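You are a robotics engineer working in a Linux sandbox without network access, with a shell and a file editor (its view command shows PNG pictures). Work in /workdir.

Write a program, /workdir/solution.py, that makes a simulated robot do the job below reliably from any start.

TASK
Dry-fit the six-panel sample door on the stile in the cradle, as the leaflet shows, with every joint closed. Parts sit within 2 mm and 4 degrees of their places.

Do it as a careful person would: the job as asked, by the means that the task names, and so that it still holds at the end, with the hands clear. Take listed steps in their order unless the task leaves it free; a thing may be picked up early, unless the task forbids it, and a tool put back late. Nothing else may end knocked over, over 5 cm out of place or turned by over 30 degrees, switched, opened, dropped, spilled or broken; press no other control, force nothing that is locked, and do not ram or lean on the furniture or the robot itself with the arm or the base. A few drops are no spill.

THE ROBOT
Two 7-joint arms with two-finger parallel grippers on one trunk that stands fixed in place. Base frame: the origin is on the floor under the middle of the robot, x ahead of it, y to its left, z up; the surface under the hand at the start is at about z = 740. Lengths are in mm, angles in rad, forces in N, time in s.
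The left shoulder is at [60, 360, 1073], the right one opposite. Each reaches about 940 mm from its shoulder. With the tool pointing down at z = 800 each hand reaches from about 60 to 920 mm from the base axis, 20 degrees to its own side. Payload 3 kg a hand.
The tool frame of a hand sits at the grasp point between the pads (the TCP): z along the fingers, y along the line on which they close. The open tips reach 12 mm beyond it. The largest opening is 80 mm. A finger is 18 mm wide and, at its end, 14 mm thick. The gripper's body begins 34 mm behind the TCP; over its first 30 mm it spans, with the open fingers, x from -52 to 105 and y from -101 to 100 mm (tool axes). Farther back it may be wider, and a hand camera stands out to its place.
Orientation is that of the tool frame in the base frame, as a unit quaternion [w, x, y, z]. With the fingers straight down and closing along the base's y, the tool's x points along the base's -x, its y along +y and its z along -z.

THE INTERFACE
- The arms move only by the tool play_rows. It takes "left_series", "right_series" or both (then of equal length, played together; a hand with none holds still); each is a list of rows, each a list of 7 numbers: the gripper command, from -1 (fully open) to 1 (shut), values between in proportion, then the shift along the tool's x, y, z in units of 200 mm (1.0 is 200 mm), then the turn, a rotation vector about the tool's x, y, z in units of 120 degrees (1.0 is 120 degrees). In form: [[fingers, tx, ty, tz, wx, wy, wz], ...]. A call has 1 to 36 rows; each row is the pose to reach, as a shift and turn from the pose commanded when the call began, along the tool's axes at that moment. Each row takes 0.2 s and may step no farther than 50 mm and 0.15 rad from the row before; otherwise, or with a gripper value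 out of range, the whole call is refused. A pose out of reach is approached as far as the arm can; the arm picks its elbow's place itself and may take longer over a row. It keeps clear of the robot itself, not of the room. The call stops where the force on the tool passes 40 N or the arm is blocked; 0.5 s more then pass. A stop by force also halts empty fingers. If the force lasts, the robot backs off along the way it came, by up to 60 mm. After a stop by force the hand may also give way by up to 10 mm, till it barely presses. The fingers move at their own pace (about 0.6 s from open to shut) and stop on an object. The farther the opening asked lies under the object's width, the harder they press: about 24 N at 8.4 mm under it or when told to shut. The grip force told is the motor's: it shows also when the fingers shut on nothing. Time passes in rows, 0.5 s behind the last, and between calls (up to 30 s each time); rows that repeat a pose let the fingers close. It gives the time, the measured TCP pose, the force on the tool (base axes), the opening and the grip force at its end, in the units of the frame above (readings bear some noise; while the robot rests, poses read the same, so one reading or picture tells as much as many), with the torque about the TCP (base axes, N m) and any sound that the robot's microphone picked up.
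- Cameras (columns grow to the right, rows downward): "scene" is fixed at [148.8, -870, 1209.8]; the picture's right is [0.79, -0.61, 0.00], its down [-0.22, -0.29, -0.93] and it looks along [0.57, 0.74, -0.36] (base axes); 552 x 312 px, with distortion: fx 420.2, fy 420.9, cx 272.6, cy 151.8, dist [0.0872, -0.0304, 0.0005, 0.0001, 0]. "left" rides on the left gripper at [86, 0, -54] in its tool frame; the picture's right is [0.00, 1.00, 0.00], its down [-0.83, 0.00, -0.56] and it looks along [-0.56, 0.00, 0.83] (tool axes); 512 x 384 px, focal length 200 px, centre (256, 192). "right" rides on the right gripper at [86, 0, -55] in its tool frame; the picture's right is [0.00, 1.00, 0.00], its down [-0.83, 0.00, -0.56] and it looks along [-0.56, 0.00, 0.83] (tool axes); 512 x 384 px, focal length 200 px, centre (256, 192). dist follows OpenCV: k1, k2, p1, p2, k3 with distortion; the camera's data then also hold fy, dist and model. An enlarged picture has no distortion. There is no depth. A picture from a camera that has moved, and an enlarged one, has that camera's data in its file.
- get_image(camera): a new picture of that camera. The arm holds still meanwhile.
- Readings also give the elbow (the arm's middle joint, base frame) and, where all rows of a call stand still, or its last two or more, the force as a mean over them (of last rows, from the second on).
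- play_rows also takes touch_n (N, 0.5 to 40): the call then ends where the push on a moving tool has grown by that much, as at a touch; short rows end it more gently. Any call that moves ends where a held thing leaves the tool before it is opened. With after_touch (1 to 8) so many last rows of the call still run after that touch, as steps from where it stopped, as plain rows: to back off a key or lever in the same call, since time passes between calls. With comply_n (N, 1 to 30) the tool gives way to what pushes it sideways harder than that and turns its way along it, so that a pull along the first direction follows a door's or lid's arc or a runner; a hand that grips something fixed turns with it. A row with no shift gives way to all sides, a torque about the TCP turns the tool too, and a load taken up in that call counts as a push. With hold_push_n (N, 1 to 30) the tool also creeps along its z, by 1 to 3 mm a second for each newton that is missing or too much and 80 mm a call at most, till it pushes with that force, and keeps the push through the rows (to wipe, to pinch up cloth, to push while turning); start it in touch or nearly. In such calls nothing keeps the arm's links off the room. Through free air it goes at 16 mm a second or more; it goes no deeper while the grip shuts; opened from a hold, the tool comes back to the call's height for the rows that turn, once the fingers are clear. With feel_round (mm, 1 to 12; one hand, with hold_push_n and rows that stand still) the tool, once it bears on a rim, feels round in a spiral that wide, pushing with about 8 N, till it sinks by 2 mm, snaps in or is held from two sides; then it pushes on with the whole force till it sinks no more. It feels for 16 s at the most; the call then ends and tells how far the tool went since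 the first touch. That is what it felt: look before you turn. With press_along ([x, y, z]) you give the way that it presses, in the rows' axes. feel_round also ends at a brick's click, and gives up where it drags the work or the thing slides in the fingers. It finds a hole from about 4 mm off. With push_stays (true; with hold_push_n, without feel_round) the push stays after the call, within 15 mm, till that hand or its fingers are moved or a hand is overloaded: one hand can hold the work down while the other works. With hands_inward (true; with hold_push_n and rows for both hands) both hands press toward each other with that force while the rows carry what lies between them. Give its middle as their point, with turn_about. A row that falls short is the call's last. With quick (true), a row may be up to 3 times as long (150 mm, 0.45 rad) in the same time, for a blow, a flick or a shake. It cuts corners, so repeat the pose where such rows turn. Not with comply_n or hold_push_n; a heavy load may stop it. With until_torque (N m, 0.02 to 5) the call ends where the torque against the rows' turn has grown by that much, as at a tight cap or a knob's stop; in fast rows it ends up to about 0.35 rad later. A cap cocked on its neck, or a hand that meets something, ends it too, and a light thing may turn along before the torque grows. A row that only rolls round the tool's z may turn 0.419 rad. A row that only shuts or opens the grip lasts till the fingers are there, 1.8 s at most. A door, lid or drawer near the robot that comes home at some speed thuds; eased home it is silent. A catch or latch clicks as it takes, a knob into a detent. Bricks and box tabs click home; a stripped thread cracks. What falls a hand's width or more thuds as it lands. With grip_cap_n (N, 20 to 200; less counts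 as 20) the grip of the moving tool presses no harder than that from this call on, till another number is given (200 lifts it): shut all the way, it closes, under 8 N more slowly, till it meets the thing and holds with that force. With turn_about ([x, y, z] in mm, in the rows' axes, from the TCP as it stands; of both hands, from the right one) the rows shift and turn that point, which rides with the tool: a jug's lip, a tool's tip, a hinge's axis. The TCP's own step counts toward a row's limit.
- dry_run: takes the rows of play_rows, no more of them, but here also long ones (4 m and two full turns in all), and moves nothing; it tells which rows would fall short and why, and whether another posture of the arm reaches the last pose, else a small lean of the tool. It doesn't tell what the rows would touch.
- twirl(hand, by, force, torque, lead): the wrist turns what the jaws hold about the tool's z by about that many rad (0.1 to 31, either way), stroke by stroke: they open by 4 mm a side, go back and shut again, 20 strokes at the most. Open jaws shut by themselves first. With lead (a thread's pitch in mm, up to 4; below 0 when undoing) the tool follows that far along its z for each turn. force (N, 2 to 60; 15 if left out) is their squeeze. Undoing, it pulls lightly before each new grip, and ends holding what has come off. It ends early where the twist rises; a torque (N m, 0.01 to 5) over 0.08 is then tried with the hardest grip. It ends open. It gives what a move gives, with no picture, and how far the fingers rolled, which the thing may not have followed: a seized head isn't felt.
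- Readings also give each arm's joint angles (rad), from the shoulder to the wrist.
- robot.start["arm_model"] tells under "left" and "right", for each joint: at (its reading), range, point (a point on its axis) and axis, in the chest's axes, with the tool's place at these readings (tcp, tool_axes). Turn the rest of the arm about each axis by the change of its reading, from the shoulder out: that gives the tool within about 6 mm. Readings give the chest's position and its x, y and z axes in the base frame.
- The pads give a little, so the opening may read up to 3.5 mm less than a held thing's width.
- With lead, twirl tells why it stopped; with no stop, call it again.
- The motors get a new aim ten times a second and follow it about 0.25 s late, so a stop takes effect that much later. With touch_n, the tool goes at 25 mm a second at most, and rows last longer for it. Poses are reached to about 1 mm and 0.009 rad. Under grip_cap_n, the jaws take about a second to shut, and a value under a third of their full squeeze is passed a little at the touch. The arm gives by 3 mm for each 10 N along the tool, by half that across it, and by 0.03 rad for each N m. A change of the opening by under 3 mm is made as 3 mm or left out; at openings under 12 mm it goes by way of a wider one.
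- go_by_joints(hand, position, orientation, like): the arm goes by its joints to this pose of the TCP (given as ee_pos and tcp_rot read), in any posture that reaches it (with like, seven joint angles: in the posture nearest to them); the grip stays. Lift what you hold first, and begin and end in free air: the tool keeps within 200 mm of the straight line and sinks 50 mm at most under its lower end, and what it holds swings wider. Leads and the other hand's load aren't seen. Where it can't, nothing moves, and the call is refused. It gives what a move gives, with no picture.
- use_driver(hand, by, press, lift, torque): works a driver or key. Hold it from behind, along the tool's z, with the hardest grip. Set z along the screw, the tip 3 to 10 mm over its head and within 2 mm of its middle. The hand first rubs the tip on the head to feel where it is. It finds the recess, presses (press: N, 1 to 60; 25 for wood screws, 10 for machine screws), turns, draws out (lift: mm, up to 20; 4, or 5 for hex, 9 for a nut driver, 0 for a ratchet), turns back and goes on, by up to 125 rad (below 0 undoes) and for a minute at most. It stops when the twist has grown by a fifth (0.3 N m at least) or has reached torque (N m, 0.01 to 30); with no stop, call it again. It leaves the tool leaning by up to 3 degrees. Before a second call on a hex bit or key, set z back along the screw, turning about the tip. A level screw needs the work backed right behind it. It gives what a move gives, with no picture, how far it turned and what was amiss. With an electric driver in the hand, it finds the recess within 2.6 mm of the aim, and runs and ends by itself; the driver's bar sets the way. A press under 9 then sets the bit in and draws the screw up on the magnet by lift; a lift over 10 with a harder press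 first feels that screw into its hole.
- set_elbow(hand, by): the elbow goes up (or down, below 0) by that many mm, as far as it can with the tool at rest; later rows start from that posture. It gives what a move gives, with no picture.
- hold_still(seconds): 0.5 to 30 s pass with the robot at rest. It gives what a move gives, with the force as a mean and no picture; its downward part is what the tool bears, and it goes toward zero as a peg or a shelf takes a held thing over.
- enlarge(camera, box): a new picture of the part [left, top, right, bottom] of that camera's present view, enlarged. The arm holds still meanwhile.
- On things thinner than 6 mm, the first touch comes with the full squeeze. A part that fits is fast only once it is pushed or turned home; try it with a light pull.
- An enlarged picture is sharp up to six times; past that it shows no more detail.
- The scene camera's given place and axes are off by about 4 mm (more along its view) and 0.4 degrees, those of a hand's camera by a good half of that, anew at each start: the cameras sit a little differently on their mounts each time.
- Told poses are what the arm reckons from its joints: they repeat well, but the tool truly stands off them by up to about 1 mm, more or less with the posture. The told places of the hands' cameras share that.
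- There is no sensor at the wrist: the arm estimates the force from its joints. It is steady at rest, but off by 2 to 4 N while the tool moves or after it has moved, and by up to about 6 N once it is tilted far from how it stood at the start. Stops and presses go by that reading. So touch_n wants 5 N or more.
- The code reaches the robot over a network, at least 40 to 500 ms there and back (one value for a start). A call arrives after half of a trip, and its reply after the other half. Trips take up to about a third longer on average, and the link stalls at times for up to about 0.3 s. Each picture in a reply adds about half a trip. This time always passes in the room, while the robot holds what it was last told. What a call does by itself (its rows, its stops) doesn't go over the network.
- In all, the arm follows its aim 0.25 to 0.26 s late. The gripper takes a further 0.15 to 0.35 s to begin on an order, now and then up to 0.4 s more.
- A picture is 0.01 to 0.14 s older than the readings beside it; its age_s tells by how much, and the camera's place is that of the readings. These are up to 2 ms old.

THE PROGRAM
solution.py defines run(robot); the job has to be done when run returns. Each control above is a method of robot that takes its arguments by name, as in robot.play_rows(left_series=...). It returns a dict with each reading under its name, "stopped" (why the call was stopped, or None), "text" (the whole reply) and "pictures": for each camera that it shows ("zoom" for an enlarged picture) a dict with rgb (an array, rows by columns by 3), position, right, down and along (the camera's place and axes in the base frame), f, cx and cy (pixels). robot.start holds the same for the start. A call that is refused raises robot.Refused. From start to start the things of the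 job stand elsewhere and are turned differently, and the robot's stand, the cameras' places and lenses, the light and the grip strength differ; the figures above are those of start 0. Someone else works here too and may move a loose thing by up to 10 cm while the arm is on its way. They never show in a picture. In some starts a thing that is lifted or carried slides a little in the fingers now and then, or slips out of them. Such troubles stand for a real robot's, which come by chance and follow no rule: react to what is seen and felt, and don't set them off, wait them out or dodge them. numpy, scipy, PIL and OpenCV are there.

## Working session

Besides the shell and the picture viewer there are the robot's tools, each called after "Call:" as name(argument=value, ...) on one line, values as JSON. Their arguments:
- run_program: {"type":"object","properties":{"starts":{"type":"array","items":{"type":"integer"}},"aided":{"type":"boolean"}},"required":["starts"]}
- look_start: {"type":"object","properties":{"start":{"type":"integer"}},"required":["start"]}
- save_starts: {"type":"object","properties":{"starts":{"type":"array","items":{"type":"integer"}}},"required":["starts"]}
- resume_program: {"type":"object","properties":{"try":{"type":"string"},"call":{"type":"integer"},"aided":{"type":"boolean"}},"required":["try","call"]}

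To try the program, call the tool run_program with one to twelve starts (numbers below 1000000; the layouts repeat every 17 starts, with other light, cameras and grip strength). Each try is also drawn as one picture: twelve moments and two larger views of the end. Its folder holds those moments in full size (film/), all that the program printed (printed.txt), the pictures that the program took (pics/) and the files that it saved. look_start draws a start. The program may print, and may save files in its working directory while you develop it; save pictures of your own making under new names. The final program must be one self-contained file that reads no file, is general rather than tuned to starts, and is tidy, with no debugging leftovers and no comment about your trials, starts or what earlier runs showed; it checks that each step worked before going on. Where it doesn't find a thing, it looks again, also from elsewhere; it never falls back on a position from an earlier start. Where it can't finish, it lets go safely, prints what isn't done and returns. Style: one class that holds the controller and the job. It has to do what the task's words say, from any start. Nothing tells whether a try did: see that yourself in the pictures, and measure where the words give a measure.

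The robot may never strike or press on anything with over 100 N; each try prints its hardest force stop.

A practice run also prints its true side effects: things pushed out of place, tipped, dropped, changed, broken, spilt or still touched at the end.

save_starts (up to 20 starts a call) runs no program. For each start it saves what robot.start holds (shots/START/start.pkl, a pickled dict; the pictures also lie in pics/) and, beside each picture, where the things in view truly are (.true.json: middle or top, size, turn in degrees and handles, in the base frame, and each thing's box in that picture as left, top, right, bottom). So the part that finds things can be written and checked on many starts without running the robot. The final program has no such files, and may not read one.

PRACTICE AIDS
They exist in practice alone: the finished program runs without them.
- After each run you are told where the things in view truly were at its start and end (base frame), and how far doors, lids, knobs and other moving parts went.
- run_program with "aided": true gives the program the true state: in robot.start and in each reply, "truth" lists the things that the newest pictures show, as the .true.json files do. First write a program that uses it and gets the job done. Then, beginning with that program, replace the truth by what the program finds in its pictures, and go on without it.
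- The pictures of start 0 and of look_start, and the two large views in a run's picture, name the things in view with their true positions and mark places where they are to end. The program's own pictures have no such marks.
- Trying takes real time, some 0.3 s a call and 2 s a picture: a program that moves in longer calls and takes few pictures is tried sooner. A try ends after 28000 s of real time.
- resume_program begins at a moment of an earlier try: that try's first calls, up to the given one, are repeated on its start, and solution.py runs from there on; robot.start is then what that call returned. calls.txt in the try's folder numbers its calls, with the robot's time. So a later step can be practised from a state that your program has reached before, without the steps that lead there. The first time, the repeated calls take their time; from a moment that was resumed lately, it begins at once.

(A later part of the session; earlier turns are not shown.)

```bash
cd /workdir; cat dev/p3_vision.py dev/p4_arm.py dev/p4b_grasps.py
```

```text
# ---------------------------------------------------------------- fitting shapes to pictures

TONES = np.float32(8000)   # steps for each unit of log brightness
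SURE = 0.6                 # the share of its edges that must show for a part to count as seen


def make_picture(rgb, pose, f, centre, screens=()):
    """screens are the (pose, boxes) of the robot's own parts that may hide things."""
    tone = cv2.GaussianBlur(np.log(np.asarray(rgb, np.float32) + 40), (0, 0), 0.9)
    return Record(tone=(tone * TONES).astype(np.uint16), pose=pose, f=f, centre=np.array(centre) - 0.5,
                  screens=list(screens), size=np.array(tone.shape[1::-1]))


def project(picture, points):
    """Pixel places and depths of points."""
    local = apply(inv(picture.pose), points)
    depth = np.maximum(local[..., 2], 1e-3)
    return picture.centre + picture.f * local[..., :2] / depth[..., None], depth


def in_frame(picture, pixels, border=4):
    return ((pixels > border) & (pixels < picture.size - 1 - border)).all(-1)


def sample(image, pixels):
    return cv2.remap(image, pixels.astype(np.float32), None, cv2.INTER_LINEAR, borderMode=cv2.BORDER_REPLICATE)


def through_box(eye, points, low, high):
    """Which sight lines pass through a box."""
    way = points - eye
    way = np.where(abs(way) < 1e-9, 1e-9, way)
    a, b = (low - eye) / way, (high - eye) / way
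    return np.maximum(np.minimum(a, b).max(-1), 0) < np.minimum(np.maximum(a, b).min(-1), 1)


def hidden(eye, points, things, screens=(), own=None):
    """Which points can't be seen from eye. Things other than own count a little larger than they are."""
    out = np.zeros(len(points), bool)
    for pose, boxes in screens:
        back = inv(pose)
        out |= through_box(apply(back, eye), apply(back, points)[:, None], boxes[:, 0] - 1, boxes[:, 1] + 1).any(1)
    for thing in things:
        back, shape = inv(thing.pose), thing.shape
        start, ends = apply(back, eye), apply(back, points)
        near = np.flatnonzero(through_box(start, ends, shape.low, shape.high) & ~out)
        if len(near):
            normals, way = shape.planes[..., :3], ends[near] - start
            rate = np.einsum("pkj,nj->npk", normals, way)
            rate[abs(rate) < 1e-9] = 1e-9
            cross = -(normals @ start + shape.planes[..., 3] + (0.03 if thing is own else 0)) / rate
            enter = np.where(rate < 0, cross, 0).max(2)
            leave = np.minimum(np.where(rate > 0, cross, 1).min(2), 1 - 1.5 / length(way)[:, None])
            out[near] = (enter < leave).any(1)
    return out


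def seen_samples(picture, thing, things):
    """Indices of the edge samples of thing that the picture shows."""
    shape, eye = thing.shape, picture.pose[:3, 3]
    sight = unit(apply(inv(thing.pose), eye) - shape.at)
    facing = (shape.normals @ sight[..., None]).max((1, 2)) > 0.05
    facing &= abs((sight * shape.along).sum(1)) < 0.95
    points = apply(thing.pose, shape.at)
    index = np.flatnonzero(facing & in_frame(picture, project(picture, points)[0]))
    others = [t for t in things if t is not thing]
    return index[~hidden(eye, points[index], [thing] + others, picture.screens, thing)] if len(index) else index


def edge_profiles(picture, thing, index, span):
    """Looks across each sample, up to span pixels away, for edges.

    Returns the strength of the edge at each pixel (0 where there is none) and its place, the pixels
    per mm and how far a shift of the sample (base axes) carries it across.
    """
    R = picture.pose[:3, :3]
    pixels, depth = project(picture, apply(thing.pose, thing.shape.at[index]))
    slant, scale = (pixels - picture.centre) / picture.f, picture.f / depth
    along = thing.shape.along[index] @ thing.pose[:3, :3].T @ R
    tangent = unit(along[:, :2] - slant * along[:, 2:])
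    normal = tangent[:, ::-1] * (1, -1)
    steps = np.arange(-np.ceil(span) - 2, np.ceil(span) + 3)
    spots = pixels[:, None] + steps[:, None] * normal[:, None]
    ahead, behind = (sample(picture.tone, spots + side * tangent[:, None]) / TONES for side in (1, -1))
    tone = ahead + behind
    strength = length(tone[:, 2:] - tone[:, :-2]) / 4 - 0.35 * length(ahead - behind)[:, 1:-1]
    before, middle, after = strength[:, :-2], strength[:, 1:-1], strength[:, 2:]
    peaks = np.where((middle >= before) & (middle > after), np.maximum(middle, 0), 0)
    places = steps[2:-2] + np.where(peaks > 0, 0.5 * (before - after) / np.minimum(before - 2 * middle + after, -1e-6), 0)
    return peaks, places, scale, np.c_[normal, -(normal * slant).sum(1)] @ R.T * scale[:, None]


def edge_offsets(picture, thing, index, reach):
    """Like edge_profiles, but only for each sample's likeliest edge within about reach mm."""
    span = max(2.0, reach * picture.f / np.median(project(picture, apply(thing.pose, thing.shape.at[index]))[1]))
    peaks, places, scale, pull = edge_profiles(picture, thing, index, span)
    best = np.arange(len(index)), (np.sqrt(np.minimum(peaks, 0.2)) * np.exp(-(places / span) ** 2 * 1.5)).argmax(1)
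    return peaks[best], places[best], scale, pull


def mover(members, mm, degrees, pivots=None):
    """Things or pictures that a fit moves as one, by about mm and degrees along and about the pivots' axes."""
    spread = np.r_[np.broadcast_to(mm, 3), np.broadcast_to(rad(degrees), 3)]
    return Record(pivots=dict(zip(members, pivots or [members[0].pose] * len(members))), spread=spread)


def displace(m, twist):
    for member, pivot in m.pivots.items():
        member.pose = pivot @ from_twist(twist) @ inv(pivot) @ member.pose


def leverage(m, picture, thing, index, pull):
    """How far a twist of the mover carries the samples across their edges in a picture."""
    sign, T = (1, m.pivots[thing]) if thing in m.pivots else (-1, m.pivots[picture])
    arms = apply(thing.pose, thing.shape.at[index]) - T[:3, 3]
    return sign * np.hstack([pull @ T[:3, :3], np.cross(arms, pull) @ T[:3, :3]])


def rough_fit(m, shown, things, pictures, span=24):
    """Tries many twists of a mover and makes the one that lays the most samples on edges."""
    found, levers = [], []
    for thing, picture in itertools.product(shown, pictures):
        if (thing in m.pivots) != (picture in m.pivots) and len(index := seen_samples(picture, thing, things)):
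            peaks, _, scale, pull = edge_profiles(picture, thing, index, span)
            found.append(np.clip(peaks / 0.04 - 0.25, 0, 1) * np.minimum(3 / scale, 1)[:, None])
            levers.append(leverage(m, picture, thing, index, pull) * m.spread)
    if not found:
        return
    stride = sum(map(len, found)) // 400 + 1
    found, levers = (np.concatenate(rows)[::stride].astype(np.float32) for rows in (found, levers))
    best, random = np.zeros((1, 6)), np.random.default_rng(0)
    for size, blur in ((1, 1.6), (0.35, 1.1), (0.12, 0.8)):
        table = np.minimum(cv2.GaussianBlur(found, (0, 1), blur) * 2.5 * blur, 1)
        table[:, [0, -1]] = 0
        tries = np.r_[best, np.resize(best, (1000, 6)) + random.normal(0, size, (1000, 6)), np.zeros((1, 6))]
        columns = np.clip(tries @ levers.T + span + 0.5, 0, 2 * span).astype(int)
        score = table[np.arange(len(table)), columns].sum(1) - 1.5 * (tries ** 2).sum(1)
        best = tries[np.argsort(-score)[:25]]
    displace(m, best[0] * m.spread)


def fit(movers, shown, things, pictures, reaches=(1.2, 0.8, 0.6)):
    """Shifts the movers till the edges of the shown things match the pictures; all things may hide them."""
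    prior = np.concatenate([m.spread for m in movers]) ** -2.0
    moved = np.zeros(len(prior))
    for k, reach in enumerate(reaches):
        if k % 3 == 0:
            seen = [(t, p, used, index) for t in shown for p in pictures
                    if (used := [n for n, m in enumerate(movers) if (t in m.pivots) != (p in m.pivots)])
                    and len(index := seen_samples(p, t, things)) > 2]
        H, g = np.diag(prior), -prior * moved
        for thing, picture, used, index in seen:
            strength, offset, scale, pull = edge_offsets(picture, thing, index, reach)
            spread = np.hypot(0.5, 0.25 * reach * scale)
            weight = 0.3 * np.clip(strength / 0.05 - 0.2, 0, 1) / (1 + (offset / spread) ** 2) ** 2 / spread ** 2
            J = np.hstack([leverage(movers[n], picture, thing, index, pull) for n in used])
            columns = np.add.outer(6 * np.array(used), np.arange(6)).ravel()
            H[np.ix_(columns, columns)] += J.T @ (J * weight[:, None])
            g[columns] += J.T @ (weight * offset)
        step = np.linalg.solve(H, g)
        moved += step
        for m, twist in zip(movers, step.reshape(-1, 6)):
            displace(m, twist)


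def edge_support(thing, things, pictures, slack=0.7):
    """For each edge sample: in how many pictures it should show, and in how many it does."""
    due, found = np.zeros((2, len(thing.shape.at)))
    for picture in pictures:
        index = seen_samples(picture, thing, things)
        if len(index):
            strength, offset, scale, _ = edge_offsets(picture, thing, index, slack)
            due[index] += 1
            found[index] += np.clip(strength / 0.02 - 0.4, 0, 1) * (abs(offset) < np.maximum(1.0, slack * scale))
    return due, found




# ---------------------------------------------------------------- clearances

NOTHING = np.zeros((0, 3, 5))


def solid(pose, boxes):
    """Boxes carried by a pose, as an array (..., box, 3, 5): axes, middle and half size in columns."""
    middle = apply(pose, boxes.mean(-2))
    out = np.empty(middle.shape + (5,))
    out[..., :3], out[..., 3], out[..., 4] = pose[..., None, :3, :3], middle, np.diff(boxes, axis=-2)[..., 0, :] / 2
    return out


def join(*solids):
    batch = np.broadcast_shapes(*[s.shape[:-3] for s in solids])
    return np.concatenate([np.broadcast_to(s, batch + s.shape[-3:]) for s in solids], -3)


def solid_of(things):
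    return join(NOTHING, *[solid(t.pose, t.shape.boxes) for t in things])


def clearance(a, b, enough=20.0):
    """A lower bound of the gap between two solids, up to enough; below 0 where they overlap."""
    batch = np.broadcast_shapes(a.shape[:-3], b.shape[:-3])
    count = int(np.prod(batch))
    spans = [(abs(s[..., :3]) * s[..., None, :, 4]).sum(-1) for s in (a, b)]
    close = True
    for k in range(3):
        close = close & (abs(a[..., :, None, k, 3] - b[..., None, :, k, 3])
                         < spans[0][..., :, None, k] + spans[1][..., None, :, k] + enough)
    *where, i, j = np.nonzero(close)
    a, b = (np.broadcast_to(s, batch + s.shape[-3:])[(*where, n)] for s, n in ((a, i), (b, j)))
    R = np.swapaxes(a[..., :3], 1, 2) @ b[..., :3]
    t = ((b[..., 3] - a[..., 3])[:, None] @ a[..., :3])[:, 0]
    size, ha, hb = abs(R), a[..., 4], b[..., 4]
    gap = np.maximum((abs(t) - ha - (size * hb[:, None]).sum(2)).max(1),
                     (abs((R * t[..., None]).sum(1)) - hb - (size * ha[..., None]).sum(1)).max(1))
    u, v = [1, 2, 0], [2, 0, 1]
    skew = (abs(t[:, v, None] * R[:, u] - t[:, u, None] * R[:, v]) - ha[:, u, None] * size[:, v]
            - ha[:, v, None] * size[:, u] - hb[:, None, u] * size[..., v] - hb[:, None, v] * size[..., u])
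    skew = np.where(size < 0.999, skew / np.sqrt(np.maximum(1 - R ** 2, 1e-6)), -np.inf)
    out = np.full(count, float(enough))
    np.minimum.at(out, np.ravel_multi_index(where, batch) if batch else 0 * i, np.maximum(gap, skew.max((1, 2))))
    return out.reshape(batch)


# ---------------------------------------------------------------- the arms

LIMITS = np.array([(-2.86, 2.86), (-1.727, 1.727), (-2.86, 2.86), (0.467, 3.036),
                   (-2.86, 2.86), (-0.575, 3.124), (-3.647, 2.076)])   # the elbow is straight at 0.467
SHOULDER, UPPER, FORE, WRIST = np.array([(60, -360, 1073), (82.5, 0, 316), (-82.5, 0, 384), (-88, 0, 207)])
MIRROR = {"left": np.diag([1.0, -1, 1, 1]), "right": np.eye(4)}
CAMERA = shift(86, 0, -54) @ turn(1, -34.3) @ turn(2, 90)   # about where it sits in the tool frame
ROLLS = np.linspace(*LIMITS[6], 66)[1:-1]
FOREARM_BOXES = np.array([[(-50, 40, -200), (50, 130, 52)], [(-56, -56, -400), (56, 90, -130)]], float)
WRIST_BOXES = np.array([[(-132, -50, -82), (-44, 50, 51)], [(-44, -56, -52), (48, 56, 51)]], float)


def link_poses(hand, q):
    """Poses of the forearm's end, the wrist and the tool."""
    R = rot(2, q[..., 0]) @ rot(1, q[..., 1]) @ rot(2, q[..., 2])
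    at = SHOULDER + R @ UPPER
    R = R @ rot(1, q[..., 3])
    forearm = frame(R @ rot(2, q[..., 4]), at + R @ FORE)
    wrist = forearm @ frame(rot(1, q[..., 5]))
    return [MIRROR[hand] @ T @ MIRROR[hand] for T in (forearm, wrist, wrist @ frame(rot(2, q[..., 6]), WRIST))]


def arm_solid(hand, q):
    forearm, wrist, _ = link_poses(hand, q)
    return join(solid(forearm, FOREARM_BOXES), solid(wrist, WRIST_BOXES))


def within_reach(hand, tool):
    """A quick test that rules out most tool poses which the arm can't take."""
    to_shoulder = apply(inv(tool), apply(MIRROR[hand], SHOULDER[None]))[..., 0, :]
    return np.hypot(length(to_shoulder[..., :2]) + WRIST[0], to_shoulder[..., 2] + WRIST[2]) < length(UPPER) + length(FORE)


def postures(hand, tool):
    """Joint angles for tool poses, two for each angle of the last joint, and their strains (inf: out of reach)."""
    T = (MIRROR[hand] @ tool @ MIRROR[hand])[..., None, :, :]
    q7, flipped = np.tile(ROLLS, 2), np.repeat([False, True], len(ROLLS))
    R = T[..., :3, :3] @ rot(2, -q7)
    d = ((SHOULDER - T[..., :3, 3])[..., None, :] @ R)[..., 0, :] + WRIST
    bend = ((d ** 2).sum(-1) - UPPER @ UPPER - FORE @ FORE) / (2 * length(UPPER) * length(FORE))
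    q4 = np.arccos(np.clip(bend, -1, 1)) + LIMITS[3, 0]
    v = -FORE - rot(1, -q4) @ UPPER
    sine = -d[..., 1] / v[..., 0]
    q5 = np.arcsin(np.clip(sine, -1, 1))
    q5 = np.where(flipped, -q5 % (2 * np.pi) - np.pi, q5)
    q6 = (np.arctan2(v[..., 0] * np.cos(q5), v[..., 2]) - np.arctan2(d[..., 0], d[..., 2]) + 2) % (2 * np.pi) - 2
    R = R @ rot(1, -q6) @ rot(2, -q5) @ rot(1, -q4)
    s = np.where(R[..., 2, 0] < 0, 1, -1)
    q = np.stack([np.arctan2(s * R[..., 1, 2], s * R[..., 0, 2]), s * np.arccos(np.clip(R[..., 2, 2], -1, 1)),
                  np.arctan2(s * R[..., 2, 1], -s * R[..., 2, 0]), q4, q5, q6, q7 + 0 * q4], -1)
    return q, np.where((abs(bend) < 1) & (abs(sine) < 1), strain(q), np.inf)


def strain(q):
    """How awkward postures are: near a joint's limit, stretched out or twisted."""
    room = np.minimum(q - LIMITS[:, 0], LIMITS[:, 1] - q)
    cost = 20 * (np.maximum(0, 0.45 - room) ** 2).sum(-1) + (q - (0, 0, 0, 0, 0, 0, -0.3)) ** 2 @ (0.1, 0, 0.15, 0, 0.08, 0, 0.03)
    return np.where(room.min(-1) > 0.08, cost, np.inf)


# ---------------------------------------------------------------- grasps

PAD, TIP = 3.4, 12.3     # how far the pads' middle and the fingertips lie beyond the TCP
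PLAY, BACK = 10.0, 45.0  # how much wider than a part the fingers open; the length of a straight approach
RISE, OVER = 70.0, 35.0  # how high a part is lifted; how far over its hosts its way down begins
LEANS = (0, 10, 18)      # by how many degrees the hand may come in askew
TURNS = Rotation.random(1500, random_state=0).as_matrix()


def pick_from(table, index):
    """Rows of a record of arrays."""
    return Record(**{name: np.asarray(column)[index] for name, column in vars(table).items()})


def stack(tables):
    return Record(**{name: np.concatenate([getattr(t, name) for t in tables]) for name in vars(tables[0])})


def grasp_bands(kind):
    """For each axis along which the fingers can close on a part: its width and where the pads' middle may lie."""
    def spread(half, step):
        return np.linspace(-half, half, 2 * int(np.ceil(half / step)) + 1)

    x = SHAPES[kind].boxes[0, 1, 0]
    if kind == "stile":
        return [(1, 22, spread(180, 30), [0], [-13, -8, 0, 8, 13]), (2, 32, spread(180, 30), [-13.9, -4, 0, 4, 13.9], [0])]
    if kind.endswith("rail"):
        return [(0, 2 * x, [0], [-8, -4, 0, 4, 8], spread(52, 18)), (1, 22, spread(x - 7, 21), [0], spread(52, 18))]
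    if kind.endswith("muntin"):
        return [(1, 22, spread(x - 8, 16), [0], [-10, -5, 0, 5, 10]), (2, 26, spread(x - 8, 16), [-4, 0, 4], [0])]
    return [(1, 14, spread(x - 19, 14), [0], [-11, 0, 11]), (2, 61, spread(x - 14, 14), [-4.5, 0, 4.5], [0])]


@functools.cache
def grasps_of(kind, lean=0):
    """Grasps of a part: the tool's pose in the part's frame on the way in (meet) and once it holds (tool).

    With lean, the hand comes in askew by so many degrees and the part turns square as the fingers shut.
    """
    shape, sets = SHAPES[kind], []
    for axis, width, *spots in grasp_bands(kind):
        spots = np.array(list(itertools.product(*spots)), float)
        turns = frame(rot(axis, rad(np.arange(0, 360, 15))) @ np.roll(np.eye(3), axis - 1, 0))
        pads = (frame(p=spots)[:, None, None] @ turns[:, None] @ np.array([np.eye(4), turn(2, 180)])).reshape(-1, 4, 4)
        at, way = pads[:, :3, 3], pads[:, :3, 2]
        reach_in = ((shape.high + at * np.sign(way)) / np.maximum(abs(way), 1e-6)).min(1)
        cost = (length(at) / 70) ** 2 + abs(at[:, 1]) / 20 + np.maximum(7 - reach_in, 0) / 3 + lean / 5
        for side in {lean, -lean}:
            sets.append(Record(meet=pads @ turn(0, side) @ shift(z=-PAD), tool=pads @ shift(z=-PAD), cost=cost,
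                               width=0 * cost + width, opening=0 * cost + min(80, width + PLAY + 0.5 * lean)))
    grasps = stack(sets)
    hands = solid(grasps.meet, hand_boxes(grasps.opening, BACK))
    return pick_from(grasps, clearance(hands, solid(np.eye(4), shape.boxes), 3) > 1.5)


def fingertip_poses(point, along, pitches, yaws=(0,)):
    """Tool poses that set both fingertips side by side, along a level direction, on a point from above."""
    along = unit(along * (1, 1, 0))
    down = frame(np.c_[np.cross(along, -UP), along, -UP], point)
    return np.array([down @ turn(2, yaw + side) @ turn(1, pitch) @ shift(7 * np.sign(pitch), 0, -TIP)
                     for side in (0, 180) for yaw in yaws for pitch in pitches])


def best_few(options, count, random):
    """A varied choice of the feasible options, leaning to the cheap ones."""
    order = np.argsort(options.cost + random.exponential(1.5, len(options.cost)))[:count]
    return pick_from(options, order[np.isfinite(options.cost[order])])


def passing_costs(givers, takers):
    """For each pair of grasps on one part: what handing it over costs; inf where the hands would meet."""
    a, b = (solid(g.tool, hand_boxes(g.width + PLAY, BACK)[:, :-1]) for g in (givers, takers))
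    gaps = np.reshape([clearance(one, b, 15) for one in a], (len(a), len(b)))
    return np.where(gaps > 3, 2.5 + 6 / np.maximum(gaps, 3), np.inf)
```

```bash
cd /workdir; cat dev/p5_find.py
```

```text
# ---------------------------------------------------------------- finding things

def camera_mount(pictures, gap):
    """The camera's pose in the tool frame, from where the fingers stand in its pictures."""
    mount = inv(pictures[0].tool) @ pictures[0].pose
    views = [Record(**{**vars(p), "pose": mount, "screens": []}) for p in pictures]
    fingers = [make_thing("finger", side @ shift(y=gap / 2)) for side in (np.eye(4), MIRROR["left"])]
    lasting = cv2.GaussianBlur(np.median([p.tone[..., 1] for p in pictures], 0).astype(np.float32) / TONES, (0, 0), 1)
    errors = np.array(list(itertools.product(np.arange(-7, 7.1, 0.5), repeat=3)))
    match = -0.005 * (errors ** 2).sum(1)
    for finger in fingers:
        ends = [apply(finger.pose, finger.shape.at + k * finger.shape.along) for k in (0, 1)]
        across = 1.5 * unit(project(views[0], ends[1])[0] - project(views[0], ends[0])[0])[:, ::-1] * (1, -1)
        spots = project(views[0], ends[0] - errors[:, None])[0]
        match += np.log(np.minimum(abs(sample(lasting, spots + across) - sample(lasting, spots - across)), 0.4).mean(1))
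    tried = []
    for _ in range(4):
        error = errors[match.argmax()]
        match[length(errors - error) < 2] = -np.inf
        for view in views:
            view.pose = frame(p=error) @ mount
        fit([mover(views, 2, 0.2, [np.eye(4)] * len(views))], fingers, [], views, (0.8, 0.6, 0.5, 0.4, 0.4))
        tried.append((sum(edge_support(f, [], views, 0.3)[1].sum() for f in fingers), views[0].pose))
    return max(tried, key=lambda t: t[0])[1]


def sight_lines(picture):
    """The directions to both ends of each straight edge in a picture."""
    greys = [np.clip((picture.tone @ mix / TONES - 3.9) * 140, 0, 255).astype(np.uint8) for mix in np.float32([(1, 0, 0), (-0.5, 1, 0.5)])]
    ends = np.concatenate([cv2.createLineSegmentDetector(scale=1.0).detect(grey)[0] for grey in greys]).reshape(-1, 2, 2)
    ends = ends[length(ends[:, 1] - ends[:, 0]) > 12]
    rays = unit(np.dstack([(ends - picture.centre) / picture.f, np.ones((len(ends), 2))])) @ picture.pose[:3, :3].T
    eye = picture.pose[:3, 3]
    return rays[~hidden(eye, eye + 200 * rays.mean(1), [], picture.screens)]


def edges_in_space(pictures, table):
    """Straight edges on and over the table, as pairs of ends, on which three or more pictures agree."""
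    rays = [sight_lines(p) for p in pictures]
    eyes = [p.pose[:3, 3] for p in pictures]
    normals = [unit(np.cross(r[:, 0], r[:, 1])) for r in rays]
    edges = []
    for i, (own, eye) in enumerate(zip(rays, eyes)):
        matches = []
        for j in np.argsort(length(np.array(eyes) - eye))[1:9]:
            depth = ((normals[j] @ (eyes[j] - eye)) / (own @ normals[j].T + 1e-9)).transpose(0, 2, 1)
            height = eye[2] + depth * own[:, None, :, 2] - table
            slant = np.sqrt(np.maximum(1 - (normals[i] @ normals[j].T) ** 2, 0))
            a, b = np.nonzero(((depth > 60) & (depth < 700) & (height > -8) & (height < 280)).all(2) & (slant > 0.15))
            seen = eye - eyes[j] + depth[a, b, :, None] * own[a]
            middle, half = rays[j][b].mean(1), np.diff(rays[j][b], axis=1)[:, 0] / 2
            ahead = (seen * middle[:, None]).sum(2) / (middle ** 2).sum(1)[:, None]
            start, end = ((seen * half[:, None]).sum(2) / (half ** 2).sum(1)[:, None] / ahead).T
            shared = np.minimum(end, 1) - np.maximum(start, -1)
            good = (end > start) & (shared > 0.6 * np.minimum(end - start, 2)) & (shared > 0.25 * np.maximum(end - start, 2))
            matches.append(np.c_[a, 0 * a + j, slant[a, b], depth[a, b]][good])
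        matches = np.concatenate(matches)
        for k in np.unique(matches[:, 0]):
            _, view, slant, *depths = matches[matches[:, 0] == k].T
            depths = np.transpose(depths)
            off = abs(depths[:, None] - depths).mean(2) / np.hypot(1 / slant, 1 / slant[:, None])
            agree = np.exp(-(off / 0.9) ** 2)
            votes = sum(agree[:, view == j].max(1) for j in np.unique(view))
            if votes.max() > 1.8:
                weights = agree[votes.argmax()] * slant ** 2
                edges.append(eye + (weights @ depths / weights.sum())[:, None] * own[int(k)])
    return np.reshape(edges, (-1, 2, 3))


def line_frames(lines):
    """Frames in the middle of lines, x along them and y level."""
    along = unit(lines[:, 1] - lines[:, 0])
    level = unit(np.where(abs(along[:, 2:]) > 0.99, np.cross(along, (1, 0, 0)), np.cross(UP, along)))
    return frame(np.stack([along, level, np.cross(along, level)], 2), lines.mean(1))


def anchors(edges):
    """The distinct long edges as frames with their lengths; once more for each slant in which a parallel edge lies."""
    sizes = length(edges[:, 1] - edges[:, 0])
    kept = []
    for k in np.argsort(-sizes)[:np.sum(sizes > 22)]:
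        ends = edges[kept]
        if not kept or np.minimum(length(ends - edges[k]).max(1), length(ends - edges[k, ::-1]).max(1)).min() > 2.5:
            kept.append(k)
    frames, sizes = line_frames(edges[kept]), sizes[kept]
    out = []
    for T, size in zip(frames, sizes):
        others = inv(T) @ frames
        x, y, z = others[:, :3, 3].T
        beside = (abs(others[:, 0, 0]) > 0.997) & (abs(x) < 0.3 * size) & (abs(np.hypot(y, z) - 40) < 23)
        slants = [0.0] if abs(T[2, 0]) < 0.99 else []
        for slant in np.degrees(np.arctan2(z, y))[beside][np.argsort(abs(sizes - size)[beside])][:4]:
            if all(abs((slant - s + 45) % 90 - 45) > 3 for s in slants):
                slants.append(slant)
        out += [(T @ turn(0, slant), size) for slant in slants]
    return np.array([T for T, _ in out]).reshape(-1, 4, 4), np.array([size for _, size in out])


def guesses(kind, frames, sizes, match, things, table, count):
    """The poses, with one edge on an anchor, in which a shape best explains the edges in space."""
    shape, poses = SHAPES[kind], []
    quarters = frame(rot(0, rad([0, 90, 180, 270])))
    for own, size in zip(line_frames(shape.lines), length(shape.lines[:, 1] - shape.lines[:, 0])):
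        for low, high, side in ((0.8, 1.1, 0), (0.3, 0.97, -1), (0.3, 0.97, 1)):
            use = (sizes > low * size) & (sizes < high * size + 2)
            slid = frames[use] @ frame(p=np.outer(side * (size - sizes[use]) / 2, (1, 0, 0)))
            poses.append((slid[:, None] @ quarters @ inv(own)).reshape(-1, 4, 4))
    poses = np.concatenate(poses)
    lowest = (poses[:, 2, :3] @ shape.corners.T).min(1) + poses[:, 2, 3] - table
    poses = poses[(abs(lowest) < 6) & (poses[:, 2, 2] > 0.999) if kind in FIXTURES else (lowest > -5) & (lowest < 50)]
    if kind == "leaflet":
        poses = poses[(poses[:, 0, 1] > 0.8) & (poses[:, 0, 3] > 800)]   # at the back, facing the robot
    for stride, keep in ((len(shape.at) // 24, 2000), (2, 300)):
        found = match(apply(poses, shape.at[::stride]), shape.along[::stride] @ np.swapaxes(poses[:, :3, :3], 1, 2))
        on_top = (shape.normals[::stride] @ poses[:, 2, :3].T).max(1).T > 0.6
        score = np.where(on_top, found - 0.3, 0.4 * found) @ shape.span[::stride]
        if stride == 2:
            gap = clearance(solid(poses, shape.boxes), solid_of(things))
            afloat = (gap > 4) & (apply(poses, shape.corners)[..., 2].min(1) > table + 6)
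            score = np.where(gap < -3, -np.inf, score * np.where(afloat, 0.7, 1))
        poses = poses[np.argsort(-score)[:keep]]
    best = []
    probes = block(*zip(shape.low, shape.high))
    for pose in poses:
        corners = apply(pose, probes)
        if len(best) < count and all(length(corners[:, None] - apply(b, probes)).min(1).max() > 4 for b in best):
            best.append(pose)
    return best


def evidence(thing, things, pictures):
    """How well the pictures bear a thing out: the net length of its edges that they show, and the share."""
    due, found = edge_support(thing, things, pictures)
    weight = thing.shape.span * np.minimum(due, 3) / 3
    shown = np.minimum(1.3 * found / np.maximum(due, 1), 1)
    return weight @ (shown - (0.42 if thing.kind in FIXTURES else 0.5)), weight @ shown / max(weight.sum(), 1)


def best_way_round(thing, things, pictures):
    """Turns a thing end for end or over if its grooves, mortises or marks show that way."""
    turns = [np.eye(4)]
    for half_turn in (turn(axis, 180) for axis in range(3) if thing.kind not in FIXTURES):
        if not any(np.allclose(half_turn, t @ f) for t in turns for f in thing.shape.flips):
            turns.append(half_turn)
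    others = [t for t in things if t is not thing]
    scores = [evidence(make_thing(thing.kind, thing.pose @ t), others, pictures) for t in turns]
    best = max(range(len(turns)), key=scores.__getitem__)
    thing.pose = thing.pose @ turns[best]
    return scores[best]


def slider(thing, pivot):
    """The mover of a thing that slides and turns in the x-z plane of pivot, and hardly leaves it."""
    return mover([thing], (2, 0.5, 2), (0.6, 2, 0.6), [pivot])


def lying(thing):
    """The pivot of a thing that slides on the table."""
    return frame(rot(0, np.pi / 2), thing.pose[:3, 3])


def locate(thing, things, pictures, pivot, moves=()):
    """Fits a thing where it is or, if that is borne out clearly better, after one of the moves; gives the share borne out."""
    others, grip = [t for t in things if t is not thing], inv(thing.pose) @ pivot

    def tried(pose):
        trial = make_thing(thing.kind, pose)
        rough_fit(slider(trial, pose @ grip), [trial], others, pictures)
        fit([slider(trial, trial.pose @ grip)], [trial], others, pictures)
        trial.score, trial.share = evidence(trial, others, pictures)
        return trial

    best = tried(thing.pose)
    for near in (True, False, True):
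        if best.share < (0.9 if near else 0.8):
            nudges = slides(best.pose @ grip, (-3, 0, 3), (-3, 0, 3), (0,)) if near else moves
            rival = max((tried(move @ best.pose) for move in nudges), key=lambda t: t.score, default=best)
            if rival.score > best.score + (3 if near else 8 + 0.15 * abs(best.score)):
                best = rival
    thing.pose = best.pose
    return best.share


def groove_signs(rail, things, pictures):
    """For both edges of a rail: above 0 as far as the pictures show a groove in it, below 0 as far as they show none."""
    signs, others = np.zeros(2), [t for t in things if t is not rail]
    for k, side in enumerate((-1, 1)):
        x = side * rail.shape.high[0]
        lips = [((x, y, -58), (x, y, 58), (side, 0, 0)) for y in (-GROOVE, GROOVE)]
        probe = Record(pose=rail.pose, shape=make_shape([block(1, 1, 1)], marks=lips))
        for picture in pictures:
            index = seen_samples(picture, probe, others)
            if len(index) > 4:
                strength, offset, scale, pull = edge_offsets(picture, probe, index, 0.7)
                found = np.clip(strength / 0.02 - 0.4, 0, 1) * (abs(offset) < np.maximum(1.2, 0.6 * scale))
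                signs[k] += np.clip(abs(pull @ rail.pose[:3, 1]) * GROOVE - 2, 0, 3) @ (found - 0.55) / len(probe.shape.at)
    return signs


def nearest(pictures, thing, count=7):
    """The pictures that show the most of a thing."""
    points = apply(thing.pose, thing.shape.at[::5])

    def worth(picture):
        pixels, depth = project(picture, points)
        return -(in_frame(picture, pixels) * (pixels[:, 1] < 0.85 * picture.size[1])
                 / length(points - picture.pose[:3, 3])).sum()
    return sorted(pictures, key=worth)[:count]


def edge_matcher(edges):
    """A function that tells how well points with directions lie on the edges."""
    def cell(points):
        return ((points / 2).astype(np.int32) * np.int32([1, 701, 701 * 997])).sum(-1) % len(owners)

    ways = edges[:, 1] - edges[:, 0]
    counts, directions = length(ways).astype(int) + 1, unit(ways)
    on_edges = np.concatenate([np.linspace(a, b, n) for (a, b), n in zip(edges, counts)])
    owners = np.full(16_777_213, -1, np.int16)
    for offset in sorted(itertools.product((-2, 0, 2), repeat=3), key=length, reverse=True):
        owners[cell(on_edges + offset)] = np.repeat(np.arange(len(edges)), counts)

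    def match(points, along):
        owner = owners[cell(points)]
        near, out = owner >= 0, np.zeros(owner.shape)
        way = directions[owner[near]]
        distance = length(np.cross(points[near] - edges[owner[near], 0], way))
        out[near] = np.clip(1.4 - distance / 2.2, 0, 1) * (abs((way * along[near]).sum(-1)) > 0.98)
        return out
    return match


def unexplained(edges, things):
    """The edges that don't lie on any of the things."""
    points = np.linspace(edges[:, 0], edges[:, 1], 5, axis=1)
    for thing in things:
        inside = depth_in(thing.shape.planes, apply(inv(thing.pose), points.reshape(-1, 3))) > -2
        points = points[inside.reshape(-1, 5).sum(1) < 4]
    return points[:, ::4]


def adjust(things, pictures, fixed=(), reaches=(2, 1.5, 1, 0.7)):
    """Fits things and cameras together."""
    movers = [mover([t], 2, 1) for t in things if t not in fixed] + [mover([p], 0.4, 0.06) for p in pictures]
    for hand in {p.hand for p in pictures}:
        own = [p for p in pictures if p.hand == hand]
        movers.append(mover(own, 0.4, 0.2, [p.tool for p in own]))
    fit(movers, things, things, pictures, reaches)


def slot_guesses(kind, holder, things, pictures):
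    """The places along each slot of the holder where the pictures show most of a panel's upper outline."""
    shape, out = SHAPES[kind], []
    half, top = shape.high[0], shape.high[2]
    outline = np.r_[along_line(np.array([-half, 0, top]), np.array([half, 0, top]), UP, UP)[:, :6],
                    *[along_line(np.array([x, 0, -8]), np.array([x, 0, top]), UP, UP)[:, :6] for x in (-half, half) * 3]]
    places = np.arange(half - 120, 120 - half, 1.5)
    slid = (outline + places[:, None, None] * np.eye(6)[0]).reshape(-1, 6)
    for y in SLOTS:
        probe = Record(pose=holder.pose @ shift(0, y, top - 6), shape=Record(at=slid[:, :3], along=slid[:, 3:]))
        score = 0
        for picture in nearest(pictures, holder):
            points = apply(probe.pose, probe.shape.at)
            seen = in_frame(picture, project(picture, points)[0]) & ~hidden(picture.pose[:3, 3], points, things, picture.screens)
            score += seen * (np.clip(edge_offsets(picture, probe, np.arange(len(slid)), 1)[0] / 0.03, 0, 1) - 0.3)
        score = score.reshape(len(places), -1).sum(1)
        for _ in range(2):
            out.append(probe.pose @ shift(places[score.argmax()]))
            score[abs(places - places[score.argmax()]) < 10] = -np.inf
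    return out


def find_things(pictures, known, earlier, table):
    """Adds to the known things what else the pictures show; earlier things are tried where they were."""
    things, tried, doubtful = list(known), [], []

    def lacking(kind):
        return sum(t.kind == kind for t in things) < STOCK[kind]

    def wanted(thing):
        return lacking(thing.kind) and clearance(solid_of([thing]), solid_of(things)) > -3

    def search(edges, kinds, least):
        """Takes in what is borne out by at least that share among the edges that are left."""
        edges = unexplained(edges, things)
        match, frames, pool = edge_matcher(edges), anchors(edges), []
        for kind in filter(lacking, kinds):
            poses = [t.pose for t in earlier if t.kind == kind] + guesses(kind, *frames, match, things, table, 8 * STOCK[kind])
            for holder in (t for t in things if t.kind == "panel holder" and kind.endswith("panel")):
                poses += slot_guesses(kind, holder, things, pictures)
            for pose in poses:
                if not any(k == kind and abs(pose - T).max() < 0.5 for k, T in tried):
                    thing = make_thing(kind, pose)
                    thing.score = match(apply(pose, thing.shape.at), thing.shape.along @ pose[:3, :3].T) @ thing.shape.span
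                    thing.judged = None
                    pool.append(thing)
        while pool:
            best = max(pool, key=lambda t: t.score)
            if not wanted(best):
                pool.remove(best)
            elif best.judged == len(things):
                pool.remove(best)
                sure = best.share > least or best.kind in FIXTURES and best.score > 350
                (things if best.score > 30 and sure else doubtful).append(best)
            else:
                tried.append((best.kind, best.pose))
                judge(best, best.judged is None)

    def judge(thing, fresh=False):
        views = nearest(pictures, thing)
        if fresh:
            fit([mover([thing], 3, 2)], [thing], things, views, (4, 3, 2, 1) if thing.shape.high[0] > 80 else (2.5, 1.5, 0.8))
        thing.score, thing.share = (best_way_round if fresh else evidence)(thing, things, views)
        thing.judged = len(things)

    if not known:
        search(edges_in_space(pictures, table), ("stile",) + FIXTURES, 0.6)
        adjust(things, pictures)
        things, tried, doubtful = [t for t in things if np.greater(evidence(t, things, nearest(pictures, t)), (500, 0.76)).any()], [], []
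    edges = edges_in_space(pictures, table)
    while any(map(lacking, STOCK)):
        count = len(things)
        search(edges, STOCK, 0.76)
        if len(things) == count:
            doubtful = [t for t in doubtful if t.share > 0.55 and wanted(t)]
            for thing in doubtful:
                judge(thing)
            for thing in sorted(doubtful, key=lambda t: -t.score):
                if thing.score > 30 and thing.share > (0.6 if len(things) == count else 0.68) and wanted(thing):
                    things.append(thing)
            if len(things) == count:
                break
    adjust(things, pictures, known)
    return things
```

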